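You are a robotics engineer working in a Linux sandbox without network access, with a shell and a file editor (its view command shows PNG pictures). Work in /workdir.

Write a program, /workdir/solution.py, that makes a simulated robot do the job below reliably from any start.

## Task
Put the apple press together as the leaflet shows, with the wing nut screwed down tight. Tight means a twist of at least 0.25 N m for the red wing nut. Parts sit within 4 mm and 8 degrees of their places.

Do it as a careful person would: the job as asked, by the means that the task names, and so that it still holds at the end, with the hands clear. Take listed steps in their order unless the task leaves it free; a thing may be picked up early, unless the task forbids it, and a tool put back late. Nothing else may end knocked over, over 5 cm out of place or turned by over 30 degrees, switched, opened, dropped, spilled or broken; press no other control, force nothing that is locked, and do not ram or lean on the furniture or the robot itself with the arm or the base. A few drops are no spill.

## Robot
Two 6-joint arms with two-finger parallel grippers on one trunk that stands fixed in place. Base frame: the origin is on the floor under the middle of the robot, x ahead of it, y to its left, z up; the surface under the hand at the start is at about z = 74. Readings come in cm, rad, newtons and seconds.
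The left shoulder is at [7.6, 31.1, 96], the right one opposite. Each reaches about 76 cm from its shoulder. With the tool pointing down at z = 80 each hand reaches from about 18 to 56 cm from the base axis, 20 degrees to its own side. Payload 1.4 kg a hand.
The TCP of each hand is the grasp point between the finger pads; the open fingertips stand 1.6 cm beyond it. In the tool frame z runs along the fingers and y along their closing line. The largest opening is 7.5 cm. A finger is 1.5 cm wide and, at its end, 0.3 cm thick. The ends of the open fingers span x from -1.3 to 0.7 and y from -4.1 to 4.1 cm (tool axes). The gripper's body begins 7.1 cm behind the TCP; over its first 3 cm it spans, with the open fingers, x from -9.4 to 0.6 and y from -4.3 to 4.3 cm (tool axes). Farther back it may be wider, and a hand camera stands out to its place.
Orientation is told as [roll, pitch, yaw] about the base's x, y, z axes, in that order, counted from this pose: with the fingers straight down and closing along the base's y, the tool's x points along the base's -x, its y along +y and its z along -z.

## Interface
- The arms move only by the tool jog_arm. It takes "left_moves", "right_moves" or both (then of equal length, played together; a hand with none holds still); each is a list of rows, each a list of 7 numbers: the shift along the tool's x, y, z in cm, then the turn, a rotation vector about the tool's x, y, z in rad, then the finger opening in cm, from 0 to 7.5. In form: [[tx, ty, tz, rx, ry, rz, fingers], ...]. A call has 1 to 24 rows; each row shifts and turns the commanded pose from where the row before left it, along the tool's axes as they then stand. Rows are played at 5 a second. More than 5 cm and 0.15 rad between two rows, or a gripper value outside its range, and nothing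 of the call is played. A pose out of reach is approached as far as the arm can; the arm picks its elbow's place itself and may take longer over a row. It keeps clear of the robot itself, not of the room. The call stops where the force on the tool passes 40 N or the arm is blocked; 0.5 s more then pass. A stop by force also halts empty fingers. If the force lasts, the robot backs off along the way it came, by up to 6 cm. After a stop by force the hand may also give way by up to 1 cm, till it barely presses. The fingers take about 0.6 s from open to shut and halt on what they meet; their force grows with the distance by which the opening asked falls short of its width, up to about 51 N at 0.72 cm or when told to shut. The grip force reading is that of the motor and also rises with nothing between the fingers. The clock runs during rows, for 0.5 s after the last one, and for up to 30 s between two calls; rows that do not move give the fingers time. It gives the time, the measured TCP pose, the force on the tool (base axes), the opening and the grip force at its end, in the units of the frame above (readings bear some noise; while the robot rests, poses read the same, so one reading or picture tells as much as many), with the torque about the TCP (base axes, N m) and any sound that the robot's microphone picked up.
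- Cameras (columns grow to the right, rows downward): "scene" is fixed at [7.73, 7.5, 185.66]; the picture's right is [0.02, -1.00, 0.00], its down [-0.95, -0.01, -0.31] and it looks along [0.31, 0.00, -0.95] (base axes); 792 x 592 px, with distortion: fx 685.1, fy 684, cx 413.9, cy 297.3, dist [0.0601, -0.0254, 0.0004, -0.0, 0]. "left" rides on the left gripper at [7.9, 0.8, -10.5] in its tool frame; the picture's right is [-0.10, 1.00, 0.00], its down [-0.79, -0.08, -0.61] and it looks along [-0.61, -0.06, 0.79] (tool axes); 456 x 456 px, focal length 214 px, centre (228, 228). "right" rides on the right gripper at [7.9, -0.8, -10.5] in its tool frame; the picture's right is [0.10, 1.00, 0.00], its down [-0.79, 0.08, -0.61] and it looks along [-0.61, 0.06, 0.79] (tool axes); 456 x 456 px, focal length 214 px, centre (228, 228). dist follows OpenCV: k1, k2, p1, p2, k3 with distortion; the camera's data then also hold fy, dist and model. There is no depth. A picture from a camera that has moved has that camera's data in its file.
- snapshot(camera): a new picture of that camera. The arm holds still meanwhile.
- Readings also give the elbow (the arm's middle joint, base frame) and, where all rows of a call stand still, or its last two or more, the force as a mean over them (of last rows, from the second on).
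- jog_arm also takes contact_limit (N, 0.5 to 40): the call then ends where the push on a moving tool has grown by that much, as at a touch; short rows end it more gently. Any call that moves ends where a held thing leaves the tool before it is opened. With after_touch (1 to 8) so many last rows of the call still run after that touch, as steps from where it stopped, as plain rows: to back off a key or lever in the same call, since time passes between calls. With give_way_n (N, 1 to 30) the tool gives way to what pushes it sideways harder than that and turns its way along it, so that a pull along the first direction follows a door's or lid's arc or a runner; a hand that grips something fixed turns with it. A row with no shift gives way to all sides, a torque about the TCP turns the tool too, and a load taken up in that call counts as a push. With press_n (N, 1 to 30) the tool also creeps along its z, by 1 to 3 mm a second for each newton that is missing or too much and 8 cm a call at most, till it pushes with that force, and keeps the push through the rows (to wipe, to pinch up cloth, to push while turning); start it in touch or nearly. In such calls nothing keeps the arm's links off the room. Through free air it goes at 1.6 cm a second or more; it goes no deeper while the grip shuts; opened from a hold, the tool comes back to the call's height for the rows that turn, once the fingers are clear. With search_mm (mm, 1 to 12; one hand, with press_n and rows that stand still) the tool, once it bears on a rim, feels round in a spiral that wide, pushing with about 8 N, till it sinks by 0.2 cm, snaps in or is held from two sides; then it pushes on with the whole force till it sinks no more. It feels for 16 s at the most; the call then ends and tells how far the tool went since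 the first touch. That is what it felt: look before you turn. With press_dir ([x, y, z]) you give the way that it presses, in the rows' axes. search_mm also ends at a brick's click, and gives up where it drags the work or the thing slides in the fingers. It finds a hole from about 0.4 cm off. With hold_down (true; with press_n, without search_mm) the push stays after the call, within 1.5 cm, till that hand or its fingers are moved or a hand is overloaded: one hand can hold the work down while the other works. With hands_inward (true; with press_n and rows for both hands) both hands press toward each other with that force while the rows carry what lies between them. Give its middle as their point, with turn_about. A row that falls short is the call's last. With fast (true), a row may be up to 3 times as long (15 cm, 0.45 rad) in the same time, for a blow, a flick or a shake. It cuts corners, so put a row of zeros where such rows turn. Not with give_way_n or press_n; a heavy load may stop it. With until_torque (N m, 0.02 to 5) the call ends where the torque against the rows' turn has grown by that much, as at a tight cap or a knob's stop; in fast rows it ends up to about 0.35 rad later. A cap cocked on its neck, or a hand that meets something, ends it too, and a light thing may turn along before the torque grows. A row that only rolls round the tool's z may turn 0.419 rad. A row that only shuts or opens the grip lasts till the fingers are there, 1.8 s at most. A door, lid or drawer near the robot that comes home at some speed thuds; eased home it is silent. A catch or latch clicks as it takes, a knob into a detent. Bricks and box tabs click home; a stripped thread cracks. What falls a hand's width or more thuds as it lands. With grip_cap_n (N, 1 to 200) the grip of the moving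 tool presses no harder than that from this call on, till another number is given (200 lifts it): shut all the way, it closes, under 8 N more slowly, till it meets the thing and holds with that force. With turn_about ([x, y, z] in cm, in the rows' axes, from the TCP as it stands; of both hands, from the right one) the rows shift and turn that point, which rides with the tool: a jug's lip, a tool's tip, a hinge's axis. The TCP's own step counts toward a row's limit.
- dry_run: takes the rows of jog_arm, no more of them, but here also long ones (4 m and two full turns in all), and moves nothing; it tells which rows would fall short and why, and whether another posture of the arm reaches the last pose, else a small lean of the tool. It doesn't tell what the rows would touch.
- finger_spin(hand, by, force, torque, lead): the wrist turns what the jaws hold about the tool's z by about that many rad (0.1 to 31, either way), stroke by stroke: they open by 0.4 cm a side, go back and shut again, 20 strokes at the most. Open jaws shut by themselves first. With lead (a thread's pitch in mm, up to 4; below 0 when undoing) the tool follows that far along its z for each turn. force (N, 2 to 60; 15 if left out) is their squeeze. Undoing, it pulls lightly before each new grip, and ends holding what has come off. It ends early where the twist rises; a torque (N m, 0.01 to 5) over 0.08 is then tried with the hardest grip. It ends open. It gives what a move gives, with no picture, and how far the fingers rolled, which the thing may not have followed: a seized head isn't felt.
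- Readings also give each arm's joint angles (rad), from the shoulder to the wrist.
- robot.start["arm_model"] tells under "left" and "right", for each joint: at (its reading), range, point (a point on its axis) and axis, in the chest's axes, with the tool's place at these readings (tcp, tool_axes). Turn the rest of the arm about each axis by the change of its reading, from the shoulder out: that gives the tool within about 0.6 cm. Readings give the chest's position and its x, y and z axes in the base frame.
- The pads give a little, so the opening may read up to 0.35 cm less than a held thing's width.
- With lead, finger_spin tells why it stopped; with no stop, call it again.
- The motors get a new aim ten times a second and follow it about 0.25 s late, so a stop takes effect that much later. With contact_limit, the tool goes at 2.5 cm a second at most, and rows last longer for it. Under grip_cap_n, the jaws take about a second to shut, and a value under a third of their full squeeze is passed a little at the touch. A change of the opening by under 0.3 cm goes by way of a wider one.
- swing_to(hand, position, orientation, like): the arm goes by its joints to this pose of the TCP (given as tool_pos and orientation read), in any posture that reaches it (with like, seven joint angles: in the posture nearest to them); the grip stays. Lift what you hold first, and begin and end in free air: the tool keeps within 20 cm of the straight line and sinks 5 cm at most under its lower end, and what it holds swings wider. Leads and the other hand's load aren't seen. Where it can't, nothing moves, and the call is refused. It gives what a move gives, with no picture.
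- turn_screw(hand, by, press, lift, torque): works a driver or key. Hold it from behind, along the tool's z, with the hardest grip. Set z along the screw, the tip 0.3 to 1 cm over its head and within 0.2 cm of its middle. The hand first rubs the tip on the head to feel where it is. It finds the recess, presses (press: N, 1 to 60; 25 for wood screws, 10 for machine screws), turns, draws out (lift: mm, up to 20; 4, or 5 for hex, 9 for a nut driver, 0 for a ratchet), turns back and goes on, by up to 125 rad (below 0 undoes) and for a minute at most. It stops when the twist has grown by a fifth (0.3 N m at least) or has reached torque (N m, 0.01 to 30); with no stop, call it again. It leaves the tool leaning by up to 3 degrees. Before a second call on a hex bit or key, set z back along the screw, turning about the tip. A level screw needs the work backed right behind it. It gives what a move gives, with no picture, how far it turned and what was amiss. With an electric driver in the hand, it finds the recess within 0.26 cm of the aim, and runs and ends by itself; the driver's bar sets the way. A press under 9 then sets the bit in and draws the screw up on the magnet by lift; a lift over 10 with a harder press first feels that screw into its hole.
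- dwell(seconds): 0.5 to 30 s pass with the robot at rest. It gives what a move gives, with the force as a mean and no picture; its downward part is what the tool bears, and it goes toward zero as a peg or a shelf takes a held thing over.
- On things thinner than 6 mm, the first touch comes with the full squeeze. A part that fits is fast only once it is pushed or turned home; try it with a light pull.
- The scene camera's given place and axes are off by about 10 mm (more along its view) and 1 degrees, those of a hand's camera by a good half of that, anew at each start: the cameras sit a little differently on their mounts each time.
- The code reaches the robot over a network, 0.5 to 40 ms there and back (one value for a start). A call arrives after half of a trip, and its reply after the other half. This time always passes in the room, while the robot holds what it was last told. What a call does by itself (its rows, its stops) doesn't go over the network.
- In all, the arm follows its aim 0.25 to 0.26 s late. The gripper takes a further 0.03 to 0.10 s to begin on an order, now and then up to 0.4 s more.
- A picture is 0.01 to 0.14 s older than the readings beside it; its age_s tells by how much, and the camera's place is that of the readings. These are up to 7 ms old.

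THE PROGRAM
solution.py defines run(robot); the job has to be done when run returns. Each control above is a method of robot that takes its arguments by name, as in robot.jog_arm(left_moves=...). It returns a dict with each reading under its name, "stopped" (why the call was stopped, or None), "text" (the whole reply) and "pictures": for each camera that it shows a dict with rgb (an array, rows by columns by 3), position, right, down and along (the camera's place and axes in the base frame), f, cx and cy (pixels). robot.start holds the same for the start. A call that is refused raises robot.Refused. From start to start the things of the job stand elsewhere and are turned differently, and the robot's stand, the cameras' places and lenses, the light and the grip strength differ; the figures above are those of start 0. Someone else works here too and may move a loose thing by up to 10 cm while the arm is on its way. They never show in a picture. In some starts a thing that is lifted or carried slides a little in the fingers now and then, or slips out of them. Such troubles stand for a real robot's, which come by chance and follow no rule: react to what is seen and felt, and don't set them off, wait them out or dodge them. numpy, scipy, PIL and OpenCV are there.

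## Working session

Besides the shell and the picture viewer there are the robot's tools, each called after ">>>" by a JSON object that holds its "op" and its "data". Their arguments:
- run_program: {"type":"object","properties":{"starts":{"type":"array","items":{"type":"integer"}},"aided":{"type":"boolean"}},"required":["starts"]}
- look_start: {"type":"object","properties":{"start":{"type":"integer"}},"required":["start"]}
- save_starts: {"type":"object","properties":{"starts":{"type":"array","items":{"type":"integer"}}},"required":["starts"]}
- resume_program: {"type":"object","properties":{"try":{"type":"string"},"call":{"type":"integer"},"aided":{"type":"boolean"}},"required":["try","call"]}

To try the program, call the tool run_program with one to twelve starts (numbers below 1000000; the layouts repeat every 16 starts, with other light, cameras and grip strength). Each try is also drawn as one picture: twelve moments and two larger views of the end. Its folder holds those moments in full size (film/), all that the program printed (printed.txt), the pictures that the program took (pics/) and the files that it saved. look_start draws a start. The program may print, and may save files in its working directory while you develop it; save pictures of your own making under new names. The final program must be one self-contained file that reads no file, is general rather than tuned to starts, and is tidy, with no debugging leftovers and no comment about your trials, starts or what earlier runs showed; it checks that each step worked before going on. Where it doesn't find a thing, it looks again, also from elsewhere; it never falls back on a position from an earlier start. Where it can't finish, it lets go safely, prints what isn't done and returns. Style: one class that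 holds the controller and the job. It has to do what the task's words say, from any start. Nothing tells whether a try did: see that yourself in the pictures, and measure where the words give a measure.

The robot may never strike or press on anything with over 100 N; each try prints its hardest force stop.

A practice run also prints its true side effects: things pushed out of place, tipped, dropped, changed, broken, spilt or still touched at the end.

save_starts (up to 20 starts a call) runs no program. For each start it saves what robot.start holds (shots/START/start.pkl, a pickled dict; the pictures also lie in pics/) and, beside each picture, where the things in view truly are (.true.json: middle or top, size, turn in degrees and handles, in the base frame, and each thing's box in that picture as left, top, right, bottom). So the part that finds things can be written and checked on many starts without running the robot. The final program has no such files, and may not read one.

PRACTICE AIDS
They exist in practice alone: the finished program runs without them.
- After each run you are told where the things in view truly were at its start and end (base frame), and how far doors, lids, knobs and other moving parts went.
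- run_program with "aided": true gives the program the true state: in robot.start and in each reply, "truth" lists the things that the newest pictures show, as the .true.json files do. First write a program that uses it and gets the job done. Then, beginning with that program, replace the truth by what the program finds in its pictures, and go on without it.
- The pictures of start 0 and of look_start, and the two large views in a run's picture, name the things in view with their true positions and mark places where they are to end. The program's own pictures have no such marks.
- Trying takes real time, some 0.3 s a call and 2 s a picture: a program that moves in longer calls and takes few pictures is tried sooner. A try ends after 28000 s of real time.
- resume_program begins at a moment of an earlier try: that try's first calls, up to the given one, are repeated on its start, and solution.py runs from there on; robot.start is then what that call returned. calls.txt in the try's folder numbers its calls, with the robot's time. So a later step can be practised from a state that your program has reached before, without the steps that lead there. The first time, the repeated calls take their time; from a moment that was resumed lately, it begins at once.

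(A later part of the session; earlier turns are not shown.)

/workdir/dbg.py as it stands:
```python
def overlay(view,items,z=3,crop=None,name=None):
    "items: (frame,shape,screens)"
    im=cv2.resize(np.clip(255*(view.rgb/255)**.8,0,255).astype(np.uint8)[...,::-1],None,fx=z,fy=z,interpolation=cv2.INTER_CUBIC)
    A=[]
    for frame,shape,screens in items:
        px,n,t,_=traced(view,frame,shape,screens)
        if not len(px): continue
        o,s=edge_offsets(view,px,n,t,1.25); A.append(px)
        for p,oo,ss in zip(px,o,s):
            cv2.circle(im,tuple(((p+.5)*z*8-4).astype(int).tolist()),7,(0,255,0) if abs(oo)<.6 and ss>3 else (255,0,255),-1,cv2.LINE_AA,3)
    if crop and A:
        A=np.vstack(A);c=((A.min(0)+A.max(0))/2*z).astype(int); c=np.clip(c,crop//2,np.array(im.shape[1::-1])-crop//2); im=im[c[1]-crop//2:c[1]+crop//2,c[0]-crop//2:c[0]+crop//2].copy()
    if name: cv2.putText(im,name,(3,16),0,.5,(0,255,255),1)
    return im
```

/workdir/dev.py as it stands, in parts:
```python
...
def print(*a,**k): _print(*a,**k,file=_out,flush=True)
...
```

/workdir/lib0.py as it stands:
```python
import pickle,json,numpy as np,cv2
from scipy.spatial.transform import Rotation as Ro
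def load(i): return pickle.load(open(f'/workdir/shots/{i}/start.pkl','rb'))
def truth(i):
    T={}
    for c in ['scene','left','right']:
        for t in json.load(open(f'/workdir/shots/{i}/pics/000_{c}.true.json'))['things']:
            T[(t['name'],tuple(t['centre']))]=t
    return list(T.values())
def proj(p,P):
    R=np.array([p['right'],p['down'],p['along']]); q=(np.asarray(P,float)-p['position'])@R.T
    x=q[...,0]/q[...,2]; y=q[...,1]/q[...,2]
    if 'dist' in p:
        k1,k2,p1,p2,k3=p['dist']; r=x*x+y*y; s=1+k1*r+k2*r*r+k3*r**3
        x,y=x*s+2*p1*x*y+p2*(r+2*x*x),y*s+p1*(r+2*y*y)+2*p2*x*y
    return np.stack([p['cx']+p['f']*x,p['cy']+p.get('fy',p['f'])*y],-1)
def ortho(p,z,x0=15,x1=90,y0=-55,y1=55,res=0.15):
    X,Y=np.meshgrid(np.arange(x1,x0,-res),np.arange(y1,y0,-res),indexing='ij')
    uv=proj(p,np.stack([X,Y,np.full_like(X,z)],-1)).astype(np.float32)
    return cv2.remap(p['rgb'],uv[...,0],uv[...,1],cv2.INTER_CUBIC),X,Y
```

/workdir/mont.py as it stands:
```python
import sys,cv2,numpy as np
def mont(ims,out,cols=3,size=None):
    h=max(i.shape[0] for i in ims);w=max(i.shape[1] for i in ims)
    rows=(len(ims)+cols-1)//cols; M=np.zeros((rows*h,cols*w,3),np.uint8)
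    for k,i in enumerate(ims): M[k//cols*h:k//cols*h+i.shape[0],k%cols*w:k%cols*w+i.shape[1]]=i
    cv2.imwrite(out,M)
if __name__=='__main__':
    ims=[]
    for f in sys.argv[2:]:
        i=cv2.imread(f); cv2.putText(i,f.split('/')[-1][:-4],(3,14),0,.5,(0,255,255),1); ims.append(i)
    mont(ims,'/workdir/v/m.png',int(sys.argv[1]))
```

```bash
cd /workdir && awk '/^PICK 122/,/^PICK 275/' runs/020_start12/dbg.txt | grep -v "fit .* see_base" | cut -c1-210 | head -70
```

```text
PICK 122 stave left w 1.2 tilt 25 place 2 early 0.0 cost 7.8 [30.89 22.88 79.79]
  travel 124 left [30.92 22.86 87.69] True 3.2s t=257 off [ 0.07 -0.09  0.16  0.48  0.41  0.33]
   fit 125 left fit_thing:rack share 0.48/374 [-0.01  0.02  0.15  0.17 -0.04  0.35] sd [0.1 0.1 0.1 0.1 0.1 0.1]
  picked True 1.11
  travel 132 left [38.96 -1.51 90.17] True 17.1s t=276 off [ 0.12 -0.    0.05  0.17 -0.05  0.11]
   fit 133 left see_load:stave share 0.77/23 [ 0.01  0.06 -0.05  0.08 -0.09 -0.1 ] sd [0.4 1.  0.4 0.6 0.5 0.6]
   fit 133 left see_load:stave share 0.83/21 [ 0.01  0.02 -0.1   0.35 -0.82 -0.38] sd [1.3 3.1 1.4 1.1 0.8 0.9]
   fit 133 left see_load:stave share 0.87/20 [ 0.02  0.03 -0.1   0.39 -1.08 -0.64] sd [2.  4.8 2.1 1.2 0.9 1.4]
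   sight 133 free [ 1.31  1.27 29.02  0.44 -0.11  0.11]  [([39.2, -1.7, 85.9], 162.0, 1)]
   lower 18.0 True [-0.66  0.18 17.34 -0.15  0.12 -0.06] [0.8, -0.2, -0.6]
   lower -3.0 False [-0.35 -1.47 14.   -0.55 -0.04  0.07] [1.1, 1.4, 15.9]
   fit 144 left see_load:stave share 0.57/14 [-0.04  0.03 -0.   -0.03  0.01  0.01] sd [0.5 1.1 0.5 0.7 0.6 0.6]
   fit 144 left see_load:stave share 0.70/14 [ 0.04  0.16 -0.12  0.54 -0.74 -0.07] sd [1.4 3.4 1.4 1.3 1.1 1. ]
   fit 144 left see_load:stave share 0.77/15 [ 0.29  0.31 -0.03  0.25 -3.01  0.26] sd [2.6 5.2 2.3 1.3 1.4 1.6]
   sight 144 free [ 2.58  0.07 19.37  0.05 -0.12  0.22]  [([39.4, -1.7, 84.8], 162.0, 1)]
   lower 18.0 True [-0.47  0.58 17.3   0.1   0.03  0.03] [-0.1, 0.2, -1.0]
   lower -3.0 True [-0.57  0.13  1.24  0.12  0.13 -0.12] [-1.5, 1.6, 3.4]
   fit 157 left see_load:stave share 0.00/0 [0. 0. 0. 0. 0. 0.] sd [1.  1.3 0.7 0.7 0.7 0.7]
   fit 157 left see_load:stave share 0.00/0 [0. 0. 0. 0. 0. 0.] sd [2.9 5.6 4.  5.5 3.2 1.1]
   fit 157 left see_load:stave share 0.00/0 [0. 0. 0. 0. 0. 0.] sd [ 5.7 14.4  8.  16.4  6.8  1.7]
   fit 159 left see_load:stave share 0.60/18 [-0.04  0.04 -0.01 -0.06  0.04  0.03] sd [0.5 1.1 0.5 0.7 0.6 0.6]
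   fit 159 left see_load:stave share 0.74/17 [ 0.01  0.18 -0.14  0.99 -0.34 -0.07] sd [1.3 3.3 1.4 1.2 1.  1. ]
   fit 159 left see_load:stave share 0.74/17 [ 0.04  0.25 -0.12  1.13 -0.44 -0.23] sd [2.1 5.1 2.1 1.4 1.2 1.5]
   sight 159 free [ 1.44 -2.18 21.61 -0.13  0.08  0.02]  [([39.2, -1.9, 85.0], 162.0, 1)]
   lower 18.0 True [-0.06 -0.2  18.91  0.05 -0.08  0.  ] [-0.4, 0.3, 0.9]
   lower -3.0 True [-0.92 -0.06 -0.43 -0.21  0.27  0.07] [2.6, -1.3, 7.9]
   fit 173 left see_load:stave share 0.00/0 [0. 0. 0. 0. 0. 0.] sd [1.  1.3 0.7 0.7 0.7 0.7]
   fit 173 left see_load:stave share 0.00/0 [0. 0. 0. 0. 0. 0.] sd [2.9 5.6 4.  5.5 3.2 1.1]
   fit 173 left see_load:stave share 0.00/0 [0. 0. 0. 0. 0. 0.] sd [ 5.7 14.4  8.  16.4  6.8  1.7]
   fit 175 left see_load:stave share 0.64/16 [-0.04  0.05 -0.02 -0.05  0.06  0.01] sd [0.5 1.1 0.5 0.7 0.6 0.6]
   fit 175 left see_load:stave share 0.73/16 [ 0.01  0.17 -0.15  0.89 -0.34 -0.09] sd [1.3 3.3 1.4 1.2 1.  1. ]
   fit 175 left see_load:stave share 0.78/15 [ 0.04  0.24 -0.13  1.04 -0.48 -0.27] sd [2.1 5.  2.2 1.4 1.2 1.5]
   sight 175 free [ 1.71  0.12 21.88  0.11 -0.   -0.18]  [([39.3, -1.7, 85.0], 162.0, 1)]
   lower 18.0 True [-0.14 -0.35 18.23  0.02 -0.19 -0.09] [0.0, 1.1, 1.5]
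   lower -3.0 False [-0.65 -0.29 13.94 -0.58 -0.01  0.22] [-0.2, 1.0, 18.2]
   fit 187 left see_load:stave share 0.61/13 [-0.05  0.06 -0.02 -0.05  0.06  0.05] sd [0.6 1.1 0.5 0.7 0.6 0.6]
   fit 187 left see_load:stave share 0.79/15 [ 0.1   0.23 -0.14  0.68 -1.44  0.1 ] sd [1.8 3.3 1.4 1.1 1.3 1.1]
   fit 187 left see_load:stave share 0.79/15 [ 0.06  0.28 -0.12  0.95 -0.64 -0.29] sd [2.1 5.  2.1 1.3 1.3 1.4]
   sight 187 free [ 0.88 -1.38 18.77 -0.01  0.13  0.28]  [([39.2, -1.9, 84.7], 162.0, 1)]
   lower 18.0 True [-0.04  0.46 17.85  0.08 -0.28 -0.08] [3.8, -2.6, 2.6]
   lower -3.0 False [-0.49 -1.29 14.44 -0.57 -0.08  0.23] [-3.0, 2.5, 15.9]
   fit 198 left see_load:stave share 0.55/13 [-0.02  0.08 -0.04 -0.15  0.    0.1 ] sd [0.7 1.1 0.5 0.7 0.7 0.7]
   fit 198 left see_load:stave share 0.84/12 [ 0.16  0.32 -0.11  1.88 -2.25  0.13] sd [1.9 3.3 1.4 1.2 1.4 1.1]
   fit 198 left see_load:stave share 0.68/14 [ 0.1   0.14  0.21 -2.13 -0.64  0.27] sd [2.9 5.7 2.3 2.7 1.8 1.6]
   sight 198 free [ 0.24  0.75 17.71 -0.12 -0.04 -0.15]  [([39.1, -1.5, 84.7], 162.0, 2)]
   lower 18.0 True [-0.03  0.71 16.91  0.31  0.06  0.13] [2.9, -2.0, 1.0]
   lower -3.0 True [-0.81  0.38  0.82  0.21  0.09  0.25] [-1.0, 1.8, 5.4]
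   fit 211 left see_load:stave share 0.00/0 [0. 0. 0. 0. 0. 0.] sd [1.  1.3 0.7 0.7 0.7 0.7]
   fit 211 left see_load:stave share 0.00/0 [0. 0. 0. 0. 0. 0.] sd [2.9 5.6 4.  5.5 3.2 1.1]
   fit 211 left see_load:stave share 0.00/0 [0. 0. 0. 0. 0. 0.] sd [ 5.7 14.4  8.  16.5  6.8  1.7]
   fit 213 left see_load:stave share 0.63/18 [-0.06  0.03 -0.    0.01  0.07 -0.01] sd [0.5 1.1 0.5 0.7 0.6 0.6]
   fit 213 left see_load:stave share 0.76/18 [ 0.02  0.27 -0.14  2.27 -0.5  -0.05] sd [1.3 3.2 1.4 1.2 1.  1. ]
   fit 213 left see_load:stave share 0.77/20 [-0.13 -0.22  0.21 -4.72  1.1  -0.33] sd [2.2 5.1 2.  1.8 1.1 1.4]
   sight 213 free [-0.03 -4.31 20.74  0.11 -0.07 -0.11]  [([39.2, -2.0, 84.9], 162.0, 2)]
   lower 18.0 True [ 0.54 -0.43 19.36 -0.22 -0.08 -0.16] [-3.3, 1.5, -0.3]
   lower -3.0 True [-0.54 -1.72  0.32 -0.18  0.23 -0.19] [2.8, -1.6, 4.3]
   fit 227 left see_load:stave share 0.00/0 [0. 0. 0. 0. 0. 0.] sd [1.  1.3 0.7 0.7 0.7 0.7]
   fit 227 left see_load:stave share 0.00/0 [0. 0. 0. 0. 0. 0.] sd [2.9 5.6 4.  5.5 3.2 1.1]
   fit 227 left see_load:stave share 0.00/0 [0. 0. 0. 0. 0. 0.] sd [ 5.8 14.4  8.  16.4  6.9  1.7]
   fit 229 left see_load:stave share 0.67/18 [-0.03  0.08 -0.05 -0.17  0.1  -0.03] sd [0.5 1.1 0.5 0.6 0.6 0.6]
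   fit 229 left see_load:stave share 0.83/17 [ 0.06  0.21 -0.15  1.73 -1.68 -0.31] sd [1.3 3.1 1.4 1.1 0.8 1. ]
   fit 229 left see_load:stave share 0.86/18 [ 0.09  0.27 -0.13  1.8  -1.91 -0.71] sd [2.  4.8 2.1 1.2 0.8 1.3]
   sight 229 free [-0.7   0.37 25.11 -0.1  -0.38 -0.17]  [([39.1, -1.5, 85.4], 162.0, 2)]
   lower 18.0 True [-0.26  0.26 18.09  0.05  0.12  0.11] [3.9, -2.1, 2.2]
   lower -3.0 False [-1.37 -0.68 14.46 -0.43  0.1   0.14] [-3.5, 3.7, 16.6]
   fit 241 left see_load:stave share 0.46/13 [-0.04  0.07 -0.04 -0.1   0.1   0.01] sd [0.6 1.1 0.5 0.7 0.6 0.6]
   fit 241 left see_load:stave share 0.73/12 [ 0.06  0.32 -0.12  2.17 -1.05  0.05] sd [1.4 3.4 1.4 1.3 1.2 1. ]
   fit 241 left see_load:stave share 0.62/14 [ 0.22  0.27  0.19 -0.83 -2.11  0.32] sd [2.8 5.5 2.3 2.5 1.8 1.6]
   sight 241 free [ 3.76  0.84 17.43  0.11 -0.18  0.12]  [([39.5, -1.5, 84.7], 162.0, 2)]
   lower 18.0 True [ 0.32  0.58 17.38  0.03  0.01  0.06] [4.3, -3.5, 0.3]
```

```bash
cd /workdir && cat crop.py; grep -l search_mm x*.py e*.py head.py src_v1/* 2>/dev/null; python3 - <<'P'
import cv2,numpy as np,glob
def g(r,n): return cv2.resize(cv2.imread(glob.glob(f'runs/{r}/ov/{n:03d}_*.jpg')[0]),(600,600))
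cv2.imwrite('v/m.png',np.vstack([np.hstack([g('020_start3',100),g('020_start3',112)]),np.hstack([g('020_start12',133),g('020_start12',157)])]))
P
```

```text
import sys,cv2,glob,numpy as np
from mont import mont
# crop.py run cols zoom x0,y0,x1,y1 items(n | on)   pictures are turned upright
run,cols,z,c=sys.argv[1],int(sys.argv[2]),float(sys.argv[3]),[int(a) for a in sys.argv[4].split(',')]
ims=[]
for it in sys.argv[5:]:
    ov=it[0]=='o';n=int(it.lstrip('o'));f=glob.glob(f'runs/{run}*/{"ov" if ov else "raw"}/{n:03d}_*')
    if not f: print('none',it);continue
    im=cv2.imread(f[0]);k=2 if ov else 1
    if not ov: im=(255*(im/255)**.8).astype(np.uint8)
    if 'scene' not in f[0]: im=im[::-1,::-1]
    im=cv2.resize(im[c[1]*k:c[3]*k,c[0]*k:c[2]*k],None,fx=z/k,fy=z/k,interpolation=cv2.INTER_CUBIC);cv2.putText(im,it,(3,14),0,.5,(0,255,255),1);ims.append(im)
mont(ims,'v/m.png',cols)
x2.py
```

View /workdir/v/m.png

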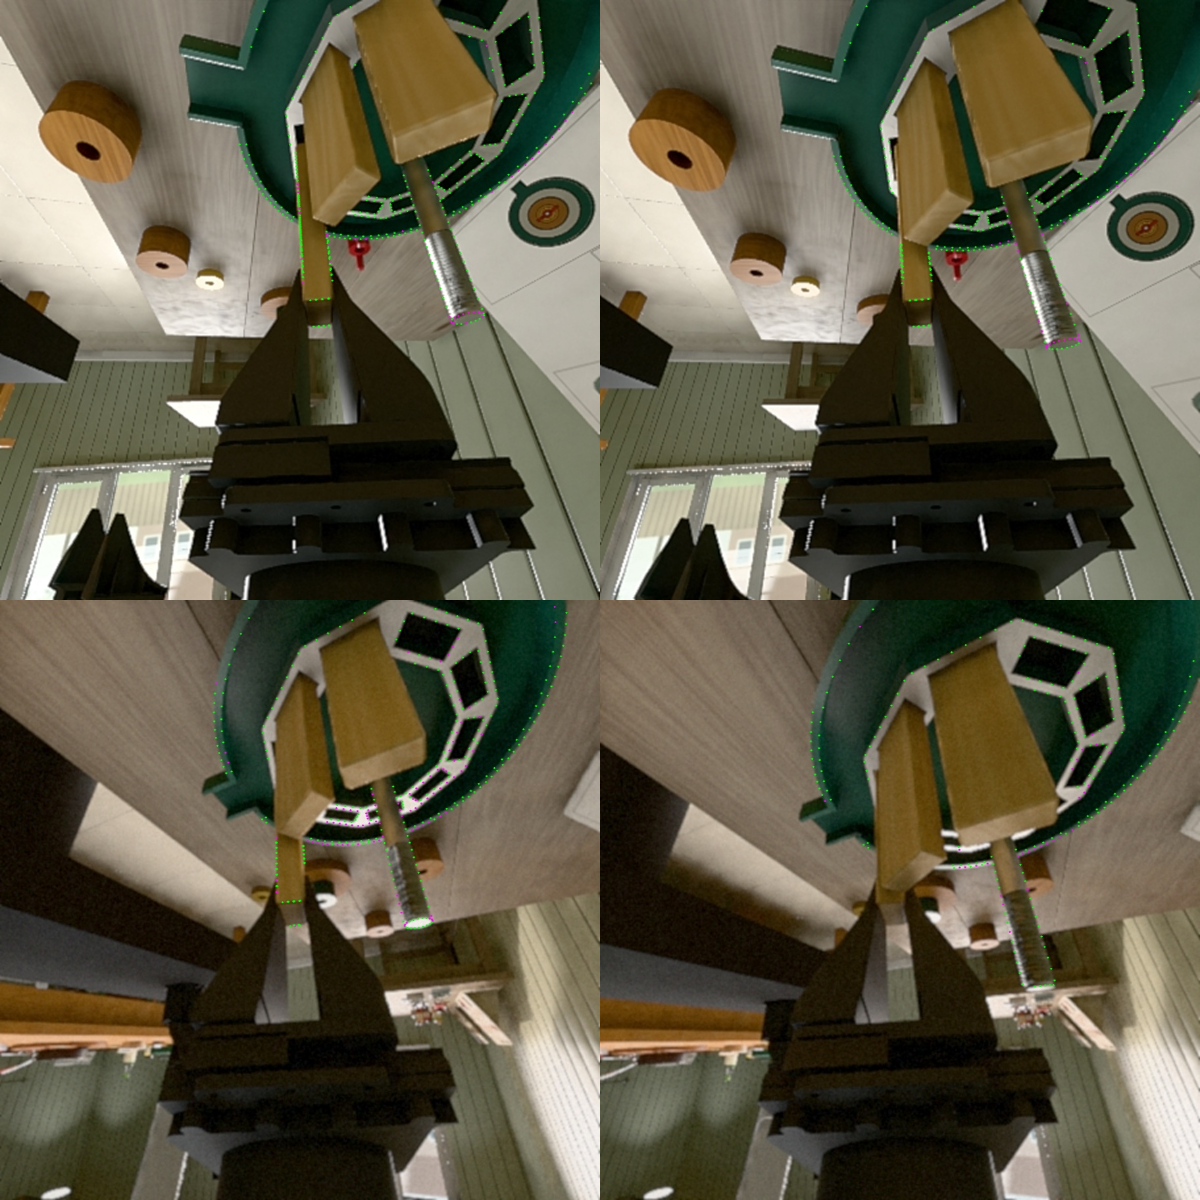

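```bash
cd /workdir; awk '/^PICK 586/,/^PICK 745/' runs/020_start3/dbg.txt | grep -v "fit .* see_base" | awk '!/see_load/ || !s[$2]++' | cut -c1-200 | head -100
```

```text
PICK 586 hoop left w 2.4 tilt 20 place 10 early 0.2 cost 3.6 [52.39 30.16 74.  ]
  travel 589 left [50.8  35.85 79.51] True 4.2s t=817 off [-0.04  0.06  0.03  0.05 -0.04  0.14]
   fit 590 left fit_thing:hoop share 0.76/275 [ 0.33 -0.08 -0.45  0.48  0.38 -0.05] sd [0.1 0.1 0.1 0.1 0.1 2.3]
  picked True 2.39
  travel 597 left [47.84  2.49 91.27] True 10.5s t=831 off [-0.2   0.24 -0.46  0.94  1.24 -0.59]
   fit 598 left see_load:hoop share 0.33/218 [ 0.54  0.08 -0.04  0.79  0.81  1.39] sd [0.2 0.1 0.2 0.2 0.2 0.6]
   sight 598 free [-1.65  2.   30.58 -1.47  0.38 -0.39]  [([49.4, -3.3, 90.2], -95.0, 2)]
   lower 18.5 True [-0.88  0.2  16.24  0.15  0.26  0.08] [-3.6, 3.4, -3.5]
   lower 2.5 True [-0.71  0.82  2.89  0.17  0.39  0.1 ] [5.5, -4.0, -2.0]
   fit 610 left see_load:hoop share 0.54/191 [ 0.    0.    0.01  0.03 -0.05  0.  ] sd [0.1 0.1 0.2 0.2 0.1 0.6]
   sight 610 press [0.03 1.59 2.56 0.01 0.29 0.12]  [([49.6, -3.4, 87.4], -94.0, 1)]
  inserted 610 True
   fit 612 left see_load:hoop share 0.54/193 [-0.   -0.    0.   -0.01 -0.01 -0.  ] sd [0.1 0.1 0.1 0.1 0.1 0.6]
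   sight 612 press [ 1.62  0.21  6.61 -0.27 -0.25  0.03]  [([49.8, -3.5, 87.8], -94.0, 1)]
   fit 614 left see_load:hoop share 0.54/192 [ 0.   -0.   -0.    0.01 -0.01  0.  ] sd [0.1 0.1 0.1 0.1 0.1 0.6]
   sight 614 press [ 0.    0.77  4.3   0.01  0.13 -0.08]  [([49.6, -3.5, 87.6], -95.0, 1)]
   fit 616 left see_load:hoop share 0.55/192 [ 0.01 -0.01 -0.    0.03 -0.04  0.01] sd [0.1 0.1 0.1 0.1 0.1 0.6]
   sight 616 press [-0.26  0.35  4.35 -0.05 -0.13 -0.08]  [([49.6, -3.5, 87.6], -95.0, 1)]
   fit 619 left fit_thing:hoop share 0.73/261 [ 0.28 -0.07 -0.12 -0.    0.09 -0.  ] sd [0.1 0.1 0.1 0.1 0.1 1.2]
   fit 619 left fit_thing:hoop share 0.73/261 [ 0.28 -0.07 -1.32  0.    0.1  -0.  ] sd [0.1 0.1 0.1 0.1 0.1 1.2]
  judge False hoop [49.81 -3.23 86.23] base [49.53 -3.16] lean 0.1 [([49.6, -3.5, 87.3], -95.0, 0)]
  step False 61 s
KEPT 10 call 619
PICK 619 hoop right w 2.4 tilt 25 place 10 early 0.2 cost 0.1 [49.81 -3.23 86.23]
  travel 621 left [ 24.  47. 104.] True 6.1s t=860 off [0.12 0.01 0.14 0.32 0.25 0.38]
  travel 624 right [45.42  0.73 91.72] True 5.9s t=868 off [-0.06 -0.06  0.3  -0.21 -0.08 -0.3 ]
   fit 625 right fit_thing:hoop share 0.64/271 [-0.    0.23  0.1   0.07  0.24  0.09] sd [0.1 0.1 0.1 0.1 0.1 2.3]
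  picked True 2.29
  travel 631 right [45.24  0.89 91.28] True 2.7s t=878 off [-0.47 -0.14 -0.41 -0.4   1.18 -0.07]
   fit 632 right see_load:hoop share 0.33/217 [ 0.41  0.25  0.18 -1.27 -0.01  1.24] sd [0.3 0.2 0.2 0.2 0.1 0.6]
   sight 632 free [-2.86 -1.16 30.25 -2.85 -2.17  0.17]  [([49.2, -3.5, 90.2], -90.0, 4)]
   lower 18.5 True [-0.98 -0.76 15.99 -0.08  0.25  0.15] [2.2, 1.0, -0.1]
   lower 2.5 True [-0.57  0.17  5.42  0.16 -0.13 -0.24] [-0.5, 0.5, -0.6]
   fit 644 right see_load:hoop share 0.58/192 [-0.02  0.02  0.02  0.12  0.03 -0.01] sd [0.2 0.1 0.2 0.1 0.1 0.6]
   sight 644 press [-1.1   1.03  6.64  0.32 -0.07 -0.22]  [([49.4, -3.3, 87.9], -91.0, 1)]
  inserted 644 True
   fit 646 right see_load:hoop share 0.57/192 [-0.   -0.01 -0.   -0.04  0.05 -0.03] sd [0.2 0.1 0.1 0.1 0.1 0.6]
   sight 646 press [-1.14  0.58  5.22  0.26  0.14 -0.23]  [([49.4, -3.4, 87.7], -91.0, 1)]
   fit 648 right see_load:hoop share 0.59/193 [ 0.01 -0.   -0.    0.06 -0.01  0.  ] sd [0.2 0.1 0.1 0.1 0.1 0.6]
   sight 648 press [ 0.57 -0.14  5.44  0.23 -0.08 -0.47]  [([49.6, -3.5, 87.8], -91.0, 1)]
   fit 651 right fit_thing:hoop share 0.64/269 [ 0.22  0.13 -0.06 -0.04  0.14  0.11] sd [0.1 0.1 0.1 0.1 0.1 1.2]
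   fit 651 right fit_thing:hoop share 0.63/269 [ 0.22  0.13 -1.26 -0.04  0.14  0.11] sd [0.1 0.1 0.1 0.1 0.1 1.2]
  judge False hoop [49.74 -3.02 86.29] base [49.51 -3.11] lean 0.1 [([49.6, -3.5, 87.3], -91.0, 0)]
  step False 71 s
KEPT 10 call 651
PICK 651 hoop right w 2.4 tilt 25 place 10 early 0.2 cost 0.1 [49.74 -3.02 86.29]
  travel 653 right [52.42 -8.28 91.77] True 2.8s t=903 off [-0.16  0.08  0.    0.03  0.16  0.31]
   fit 654 right fit_thing:hoop share 0.74/270 [ 0.02 -0.03 -0.07  0.05 -0.08 -0.01] sd [0.1 0.1 0.1 0.1 0.1 2.3]
  picked True 2.39
  travel 660 right [52.33 -8.3  91.19] True 2.4s t=912 off [-0.22 -0.25 -0.41 -0.97  0.45 -0.09]
   fit 661 right see_load:hoop share 0.63/211 [ 0.44  0.27  0.33  2.38  1.24 -1.31] sd [0.1 0.2 0.1 0.1 0.1 0.6]
   sight 661 free [ 2.27 -0.86 27.19  1.38  1.7  -1.38]  [([49.6, -3.7, 90.1], -94.0, 2)]
   lower 18.5 True [ 0.72  0.35 19.32  0.07  0.01  0.1 ] [-1.9, -1.1, -1.5]
   lower 2.5 True [-0.39  0.39  3.22  0.    0.1   0.1 ] [-0.6, -0.5, -0.2]
   fit 673 right see_load:hoop share 0.66/204 [ 0.01 -0.    0.01  0.1   0.06 -0.02] sd [0.1 0.2 0.1 0.1 0.1 0.6]
   sight 673 press [-0.24  0.53  4.24  0.19  0.07  0.16]  [([49.3, -3.6, 87.8], -93.0, 0)]
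  inserted 673 True
   fit 676 right fit_thing:hoop share 0.72/268 [-0.04  0.07 -0.09  0.06  0.07  0.04] sd [0.1 0.1 0.1 0.1 0.1 1.2]
   fit 676 right fit_thing:hoop share 0.70/268 [-0.06  0.05 -1.28 -0.01  0.05  0.03] sd [0.1 0.1 0.1 0.1 0.1 1.2]
  judge True hoop [49.49 -3.01 86.26] base [49.53 -3.08] lean 0.1 [([49.3, -3.6, 87.3], -93.0, 0)]
  step True 47 s
KEPT 11 call 676
PICK 676 plate right w 4.0 tilt 25 place 11 early 4.8 cost 2.7 [ 48.49 -35.48  74.  ]
  travel 678 right [ 48.19 -35.48  81.43] True 3.2s t=935 off [ 0.1   0.05  0.08 -0.13 -0.02 -0.03]
   fit 679 right fit_thing:plate share 0.82/219 [-0.22 -0.31 -0.13 -0.19 -0.01 -0.08] sd [0.2 0.1 0.2 0.1 0.2 2.3]
  picked True 3.77
  travel 685 right [49.32 -3.21 96.9 ] True 8.4s t=948 off [-0.32  0.06  0.   -0.    0.44  0.12]
   fit 686 right see_load:plate share 0.86/174 [ 0.14 -0.13  0.   -0.34 -0.01 -0.05] sd [0.2 0.1 0.2 0.2 0.2 0.7]
   sight 686 free [ -2.24  -0.52 150.45  -0.37   0.44   0.05]  [([49.2, -3.4, 95.2], 31.0, 1)]
   lower 139.5 True [  0.36  -1.2  139.34   0.05  -0.1   -0.15] [2.0, 1.2, -1.8]
   lower 120.5 True [  1.16  -0.39 121.41   0.02  -0.25  -0.2 ] [2.7, 2.5, -0.3]
   fit 698 right see_load:plate share 0.83/174 [ 0.13 -0.14  0.   -0.46  0.06 -0.06] sd [0.2 0.1 0.2 0.2 0.2 0.7]
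   sight 698 press [  0.13   0.65 120.84  -0.03  -0.35  -0.14]  [([49.5, -3.4, 92.2], 31.0, 0)]
  inserted 698 True
   lower 47.9 False [ -0.72   2.25 100.57   0.36  -0.78   0.14] [0.0, -0.4, 11.1]
   fit 704 right fit_thing:plate share 0.14/47 [ 0.01 -0.01  0.04  0.02  0.14 -0.  ] sd [1.6 1.2 2.4 1.  1.  1.2]
   fit 704 right fit_thing:plate share 0.18/63 [ 0.01  0.02 -0.   -0.01  0.1   0.01] sd [1.4 1.2 2.2 1.  0.9 1.2]
   fit 704 right fit_thing:plate share 0.24/97 [-0.21  0.59  0.04 -0.27 -0.44  0.36] sd [1.3 0.8 1.7 0.7 0.7 1.2]
   fit 704 right fit_thing:plate share 0.24/101 [ 0.02 -0.11 -0.   -0.49  0.28 -0.07] sd [1.2 0.9 1.6 0.7 0.6 1.2]
   fit 704 right fit_thing:plate share 0.24/105 [-0.06 -0.57 -0.62  0.12 -0.09 -0.38] sd [1.1 0.7 1.4 0.5 0.6 1.2]
  judge True plate [49.53 -3.08 78.  ] base [49.53 -3.09] lean 0.0 [([49.5, -3.5, 90.1], 31.0, 5)]
  step True 59 s
KEPT 12 call 704
PICK 704 spacer right w 5.2 tilt 25 place 12 early 2.7 cost 1.4 [29.84 -9.18 74.  ]
  travel 706 right [29.63 -9.39 80.53] True 3.1s t=975 off [ 0.04  0.    0.06 -0.1  -0.09 -0.24]
   fit 707 right fit_thing:spacer share 0.84/119 [-0.05  0.03  0.06  0.03 -0.1  -0.01] sd [0.3 0.3 0.4 0.2 0.2 2.3]
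  picked True 4.99
  travel 713 right [49.33 -3.28 95.93] True 6.4s t=987 off [-0.11  0.    0.15 -0.01 -0.28 -0.16]
   fit 714 right see_load:spacer share 0.77/97 [ 0.14 -0.07  0.02 -0.18  0.02 -0.06] sd [0.3 0.3 0.2 0.2 0.3 0.7]
   sight 714 free [ -0.46   0.25 109.24  -0.17  -0.27  -0.21]  [([49.4, -3.3, 94.9], 87.0, 0)]
   lower 96.5 True [ 0.03  1.   99.58  0.39 -0.43  0.14] [0.9, 0.5, 11.6]
   lower 77.5 False [-0.17  1.74 96.01  0.71 -0.5   0.21] [-6.1, -5.4, 20.1]
   fit 725 right see_load:spacer share 0.75/89 [ 0.21  0.03 -0.02  1.05 -0.76 -0.05] sd [0.3 0.3 0.3 0.2 0.3 0.7]
   sight 725 free [ 2.08  1.77 99.62  1.59 -0.36  0.14]  [([49.6, -3.4, 94.0], 88.0, 2)]
   lower 96.5 True [ 2.48  1.12 99.55  0.3  -0.68 -0.06] [-3.5, -1.8, 12.8]
   call 736 jog_arm None ['heard: thud']
   lower 77.5 True [-0.88 -1.7  67.05 -0.99  1.12  0.09] [5.0, 2.0, 1.2]
   fit 738 right see_load:spacer share 0.64/89 [ 0.21  0.07 -0.02  1.84 -1.07 -0.05] sd [0.4 0.4 0.3 0.3 0.3 0.7]
   sight 738 press [-1.05 -1.43 64.92  0.    0.69  0.12]  [([49.4, -3.6, 90.5], 89.0, 1)]
  inserted 738 True
```

```bash
cd /workdir && awk '/^PICK 396/,0' runs/020_start4/dbg.txt | grep -v "fit .* see_base" | awk '!/see_load/ || !s[$2]++' | grep -v "fit_thing:hoop share 0.[0-4]" | cut -c1-200 | head -70; grep "out of reach" runs/020_start12/dbg.txt | cut -c1-400
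```

```text
PICK 396 hoop left w 2.4 tilt 50 place 10 early 0.2 cost 4.8 [64.79 19.75 74.  ]
  travel 398 left [68.63 24.26 79.3 ] True 3.3s t=586 off [-0.21  0.32  0.13  0.57 -0.04  0.15]
   fit 399 left fit_thing:hoop share 0.75/286 [-0.09  0.11 -0.36  0.32 -0.    0.02] sd [0.1 0.2 0.1 0.1 0.1 2.3]
  picked True 2.42
  travel 405 left [63.35  0.8  90.98] True 5.2s t=599 off [-0.7   0.45 -0.75  1.4   1.27 -0.31]
   fit 406 left see_load:hoop share 0.75/200 [-0.08  0.15  0.28 -4.77 -1.04 -0.6 ] sd [0.2 0.2 0.1 0.1 0.1 0.6]
   sight 406 free [-9.94  5.71 23.95 -3.29  0.21 -0.54]  [([58.5, -3.0, 89.7], -162.0, 3)]
   lower 18.5 True [ 2.14 -0.64 21.97 -0.23 -0.6  -0.04] [-1.9, 1.1, -2.8]
   lower 2.5 True [ 0.13  0.27  0.42  0.04  0.01 -0.  ] [0.2, -0.7, -1.3]
   fit 420 left see_load:hoop share 0.75/199 [ 0.05  0.   -0.   -0.   -0.09  0.09] sd [0.2 0.2 0.1 0.1 0.1 0.6]
   sight 420 press [ 1.02  0.93  0.74 -0.02 -0.02  0.12]  [([59.6, -3.6, 87.4], -162.0, 0)]
  inserted 420 True
   fit 422 left see_load:hoop share 0.75/197 [ 0.02  0.    0.    0.   -0.05  0.04] sd [0.2 0.2 0.1 0.1 0.1 0.6]
   sight 422 press [ 1.19  1.04  0.82 -0.15 -0.08  0.18]  [([59.6, -3.6, 87.4], -161.0, 0)]
   fit 424 left see_load:hoop share 0.75/198 [ 0.01  0.01  0.   -0.   -0.04  0.01] sd [0.2 0.2 0.1 0.1 0.1 0.6]
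   sight 424 press [ 1.35  0.9   0.93 -0.16 -0.14  0.18]  [([59.6, -3.6, 87.4], -161.0, 0)]
   fit 426 left see_load:hoop share 0.76/198 [ 0.04  0.02  0.01 -0.01 -0.18  0.03] sd [0.2 0.2 0.1 0.1 0.1 0.6]
   sight 426 press [ 0.76  0.35  1.31 -0.14 -0.52 -0.01]  [([59.5, -3.7, 87.4], -162.0, 0)]
   fit 428 left see_load:hoop share 0.76/199 [ 0.01  0.02  0.01 -0.   -0.04 -0.  ] sd [0.2 0.2 0.1 0.1 0.1 0.6]
   sight 428 press [ 0.66  0.29  1.4  -0.23 -0.67  0.04]  [([59.5, -3.7, 87.4], -162.0, 0)]
   fit 430 left see_load:hoop share 0.76/199 [ 0.03  0.02  0.01 -0.   -0.05  0.01] sd [0.2 0.2 0.1 0.1 0.1 0.6]
   sight 430 press [ 0.49 -0.04  1.26 -0.18 -0.76  0.15]  [([59.4, -3.7, 87.4], -162.0, 0)]
   fit 433 left fit_thing:hoop share 0.73/258 [ 0.07 -0.42 -0.03 -0.14  0.03 -0.26] sd [0.1 0.2 0.1 0.1 0.1 1.2]
   fit 433 left fit_thing:hoop share 0.73/258 [ 0.07 -0.42 -1.23 -0.14  0.03 -0.26] sd [0.1 0.2 0.1 0.1 0.1 1.2]
  judge False hoop [59.49 -4.03 86.32] base [59.42 -3.61] lean 0.1 [([59.5, -3.7, 87.4], -162.0, 0)]
  step False 63 s
KEPT 10 call 433
PICK 433 hoop right w 2.4 tilt 35 place 10 early 0.2 cost 0.3 [59.49 -4.03 86.32]
  travel 435 left [ 24.  47. 104.] True 5.1s t=634 off [-0.08  0.29  0.17  0.14 -0.06 -0.  ]
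  travel 438 right [55.06 -0.1  91.73] True 4.1s t=642 off [ 0.13 -0.08  0.31 -0.26 -0.65 -0.71]
   fit 439 right fit_thing:hoop share 0.71/286 [ 0.15  0.48 -0.09  0.24  0.14  0.21] sd [0.1 0.1 0.1 0.1 0.1 2.3]
  picked True 2.4
  travel 445 right [54.96  0.27 91.09] True 1.6s t=652 off [-0.39 -0.17 -0.37 -0.77  1.23 -0.21]
   fit 446 right see_load:hoop share 0.62/207 [-0.04  0.04  0.27 -0.64 -0.66  0.03] sd [0.2 0.1 0.1 0.1 0.1 0.6]
   sight 446 free [-5.38 -3.1  26.88 -1.49  0.48 -0.2 ]  [([59.0, -3.7, 90.0], -159.0, 2)]
   call 448 jog_arm stopped in row 2 (right hand): the held thing left the tool; the commanded pose is now the measured one ['stopped in row 2 (right hand): the held thing left the tool; the commanded
  inserted 448 False
  step False 24 s
NOTE HUNT hoop@448
KEPT hunt448 call 448
  travel 451 right [ 24. -47. 104.] True 4.8s t=662 off [ 0.03 -0.13  0.1   0.01 -0.25 -0.19]
NOTE id [80. 54. 75.]
  travel 455 left [70.24 52.4  83.17] True 3.6s t=670 off [-0.11  0.45  0.44  0.19 -0.28  0.46]
  travel 458 left [69.31 51.06 83.68] True 2.0s t=677 off [-0.15  0.31 -0.11  0.06  0.27 -0.54]
NOTE id [88. 54. 75.]
NOTE id [ 25. -49.  75.]
  travel 461 left [ 24.  47. 104.] True 5.8s t=686 off [-0.15  0.31  0.12  0.46  0.08  0.21]
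  travel 463 right [ 22.11 -49.54  86.26] True 1.9s t=690 off [-0.14  0.12  0.09  0.16  0.23 -0.35]
  travel 466 right [ 23.64 -42.76  82.01] True 3.9s t=700 off [0.16 0.09 0.02 0.56 0.17 0.15]
   fit 467 right fit_thing:hoop share 0.73/322 [-0.12  0.24  0.29 14.13  0.18 -0.01] sd [0.3 0.9 0.2 0.1 1.8 7.2]
  travel 470 right [ 17.21 -51.53  83.36] True 4.2s t=711 off [-0.15 -0.07  0.09  0.23  0.3  -0.15]
NOTE id [ 30. -55.  75.]
  travel 473 right [ 30.96 -48.72  86.24] True 2.4s t=720 off [ 0.09 -0.05  0.02 -0.14 -0.15  0.25]
   fit 474 right fit_thing:hoop share 0.58/262 [-0.36  1.1  -1.02 12.25 -2.52 -3.98] sd [0.2 0.3 0.4 0.  6.3 4.1]
  travel 476 right [ 24.88 -58.67  82.08] True 2.8s t=730 off [-0.1   0.03 -0.03 -0.15  0.49 -0.19]
   fit 477 right fit_thing:hoop share 0.63/90 [-0.29  0.1  -0.37 -0.2  -5.6   0.14] sd [3.9 4.8 3.2 4.7 0.1 5.8]
  travel 480 right [ 33.35 -44.01  83.68] True 5.7s t=741 off [ 0.07 -0.03  0.06  0.36  0.12 -0.01]
   fit 481 right fit_thing:hoop share 0.73/325 [-1.05 -0.35  0.41 14.61  0.27 -0.27] sd [0.5 1.8 0.5 0.1 1.9 7.2]
   fit 481 right fit_thing:hoop share 0.67/320 [  0.32   0.25   0.04  -3.71 -13.08  -3.18] sd [0.2 0.5 0.1 0.1 1.8 7.2]
NOTE id [60. -3. 93.]
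  travel 484 right [ 53.16  -6.71 101.94] True 3.9s t=752 off [ 0.11 -0.15  0.02  0.09 -0.16 -0.39]
   fit 485 right fit_thing:hoop share 0.53/134 [-0.74  0.86  1.24 -1.94 28.1   0.18] sd [1.1 0.7 0.7 3.5 0.4 6.6]
   fit 485 right fit_thing:hoop share 0.60/147 [-0.34 -0.4  -0.74 -5.01  4.57 -0.35] sd [3.6 2.6 2.7 2.2 2.8 6.6]
   fit 485 right fit_thing:hoop share 0.58/128 [ 1.26 -0.23  1.99 -0.6   5.47  0.16] sd [4.2 2.8 2.3 3.5 0.7 6.6]
   fit 485 right fit_thing:hoop share 0.51/172 [-0.68  0.24 -0.84  6.93 11.23 -7.93] sd [3.4 1.6 1.7 0.3 4.4 6. ]
   fit 485 right fit_thing:hoop share 0.53/192 [ -0.54   1.51   0.29  -6.01  25.51 -10.51] sd [3.6 2.7 2.4 2.9 3.3 6. ]
  travel 487 right [ 59.29 -11.37 100.13] True 1.8s t=759 off [ 0.19 -0.16  0.17 -0.28 -0.21 -0.37]
   fit 488 right fit_thing:hoop share 0.73/167 [ 0.75  0.16 -0.25  0.18  2.34 -1.16] sd [ 3.5  5.1  2.1  6.9  0.4 11.8]
  judge False hoop [83.86  9.03 79.69] base [59.42 -3.58] lean 30.3 [([59.4, -3.3, 87.4], -157.0, 0)]
NOTE found@488 [83.86  9.03 79.69] lean 30 [([59.4, -3.3, 87.4], -157.0, 0)]
   call 62 jog_arm None ["right hand out of reach, approached as far as the arm can: row 15 (row 15: the arm would meet the robot's body; short by 1.0 cm and 0.035 rad)"]
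   call 303 jog_arm None ["left hand out of reach, approached as far as the arm can: row 18 (row 18: the arm would meet the robot's body; short by 0.3 cm and 0.0 rad)"]
   call 306 jog_arm None ["left hand out of reach, approached as far as the arm can: row 2 (row 2: the arm would meet the robot's body; short by 0.3 cm and 0.017 rad)"]
```

```bash
cd /workdir && cat ld.py; python3 - <<'P'
from lib0 import truth
seen=set()
for t in truth(3):
    if t['name'] not in seen: seen.add(t['name']);print(t)
P
python3 - <<'P'
import cv2,numpy as np,glob
def g(r,n): return cv2.resize(cv2.imread(glob.glob(f'/workdir/runs/{r}/ov/{n:03d}_*.jpg')[0])[::-1,::-1][300:912],(800,537))
cv2.imwrite('/workdir/v/m.png',np.vstack([np.hstack([g('020_start3',590),g('020_start3',619)]),np.hstack([g('020_start4',399),g('020_start4',433)])]))
P
```

```text
for f in('src/a_geo.py','src/b_vis.py','dbg.py'): exec(open('/workdir/'+f).read())
import pickle,glob,json
from mont import mont
np.set_printoptions(suppress=True,precision=2,linewidth=200)
def views(run):
    d=glob.glob(f'/workdir/runs/{run}*')[0];L=pickle.load(open(d+'/log.pkl','rb'));P=[l for l in L if l['tag']=='picture']
    F=[f for f in sorted(glob.glob(d+'/pics/*.png')) if '/000_' not in f][-len(P):];V={}
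    for l,f in zip(P,F):
        j=json.load(open(f[:-3]+'json'));j['rgb']=cv2.imread(f)[...,::-1];v=view_of(j);v.name=l['name'];v.n=l['n'];v.log=l
        v.fits=[a for a in L if a['n']==l['n'] and a['tag']!='picture'];V[v.n]=v
        for a in v.fits: a['screens']=[SimpleNamespace(**s) for s in a['screens']]
        if v.fits: v.frame=v.fits[0]['cam']
    return V
{'name': 'beech stave', 'centre': [38.4, 32.6, 80.0], 'size': [1.2, 2.8, 10.0], 'yaw': -84.0, 'tilt': 0, 'foot_top_z': [75.0, 85.0]}
{'name': 'steel hoop', 'centre': [52.8, 29.5, 74.9], 'size': [14.4, 14.4, 1.9], 'yaw': -100.0, 'tilt': 0, 'foot_top_z': [74.0, 75.9]}
{'name': 'round pressing plate', 'centre': [48.3, -35.9, 76.1], 'size': [9.0, 8.8, 4.3], 'yaw': 1.0, 'tilt': 0, 'foot_top_z': [74.0, 78.3], 'box': [143, 182, 212, 244]}
{'name': 'spacer block', 'centre': [31.9, -23.0, 75.7], 'size': [5.2, 5.2, 3.5], 'yaw': -172.0, 'tilt': 0, 'foot_top_z': [74.0, 77.5], 'box': [273, 34, 344, 111]}
{'name': 'brass thrust collar', 'centre': [36.3, -30.0, 74.6], 'size': [3.6, 3.4, 1.2], 'yaw': 179.0, 'tilt': 0, 'foot_top_z': [74.0, 75.2], 'box': [209, 101, 244, 140]}
{'name': 'red wing nut', 'centre': [53.9, -19.1, 75.5], 'size': [6.0, 2.5, 3.0], 'yaw': 112.0, 'tilt': 0, 'foot_top_z': [74.0, 77.0], 'box': [272, 243, 313, 263]}
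```

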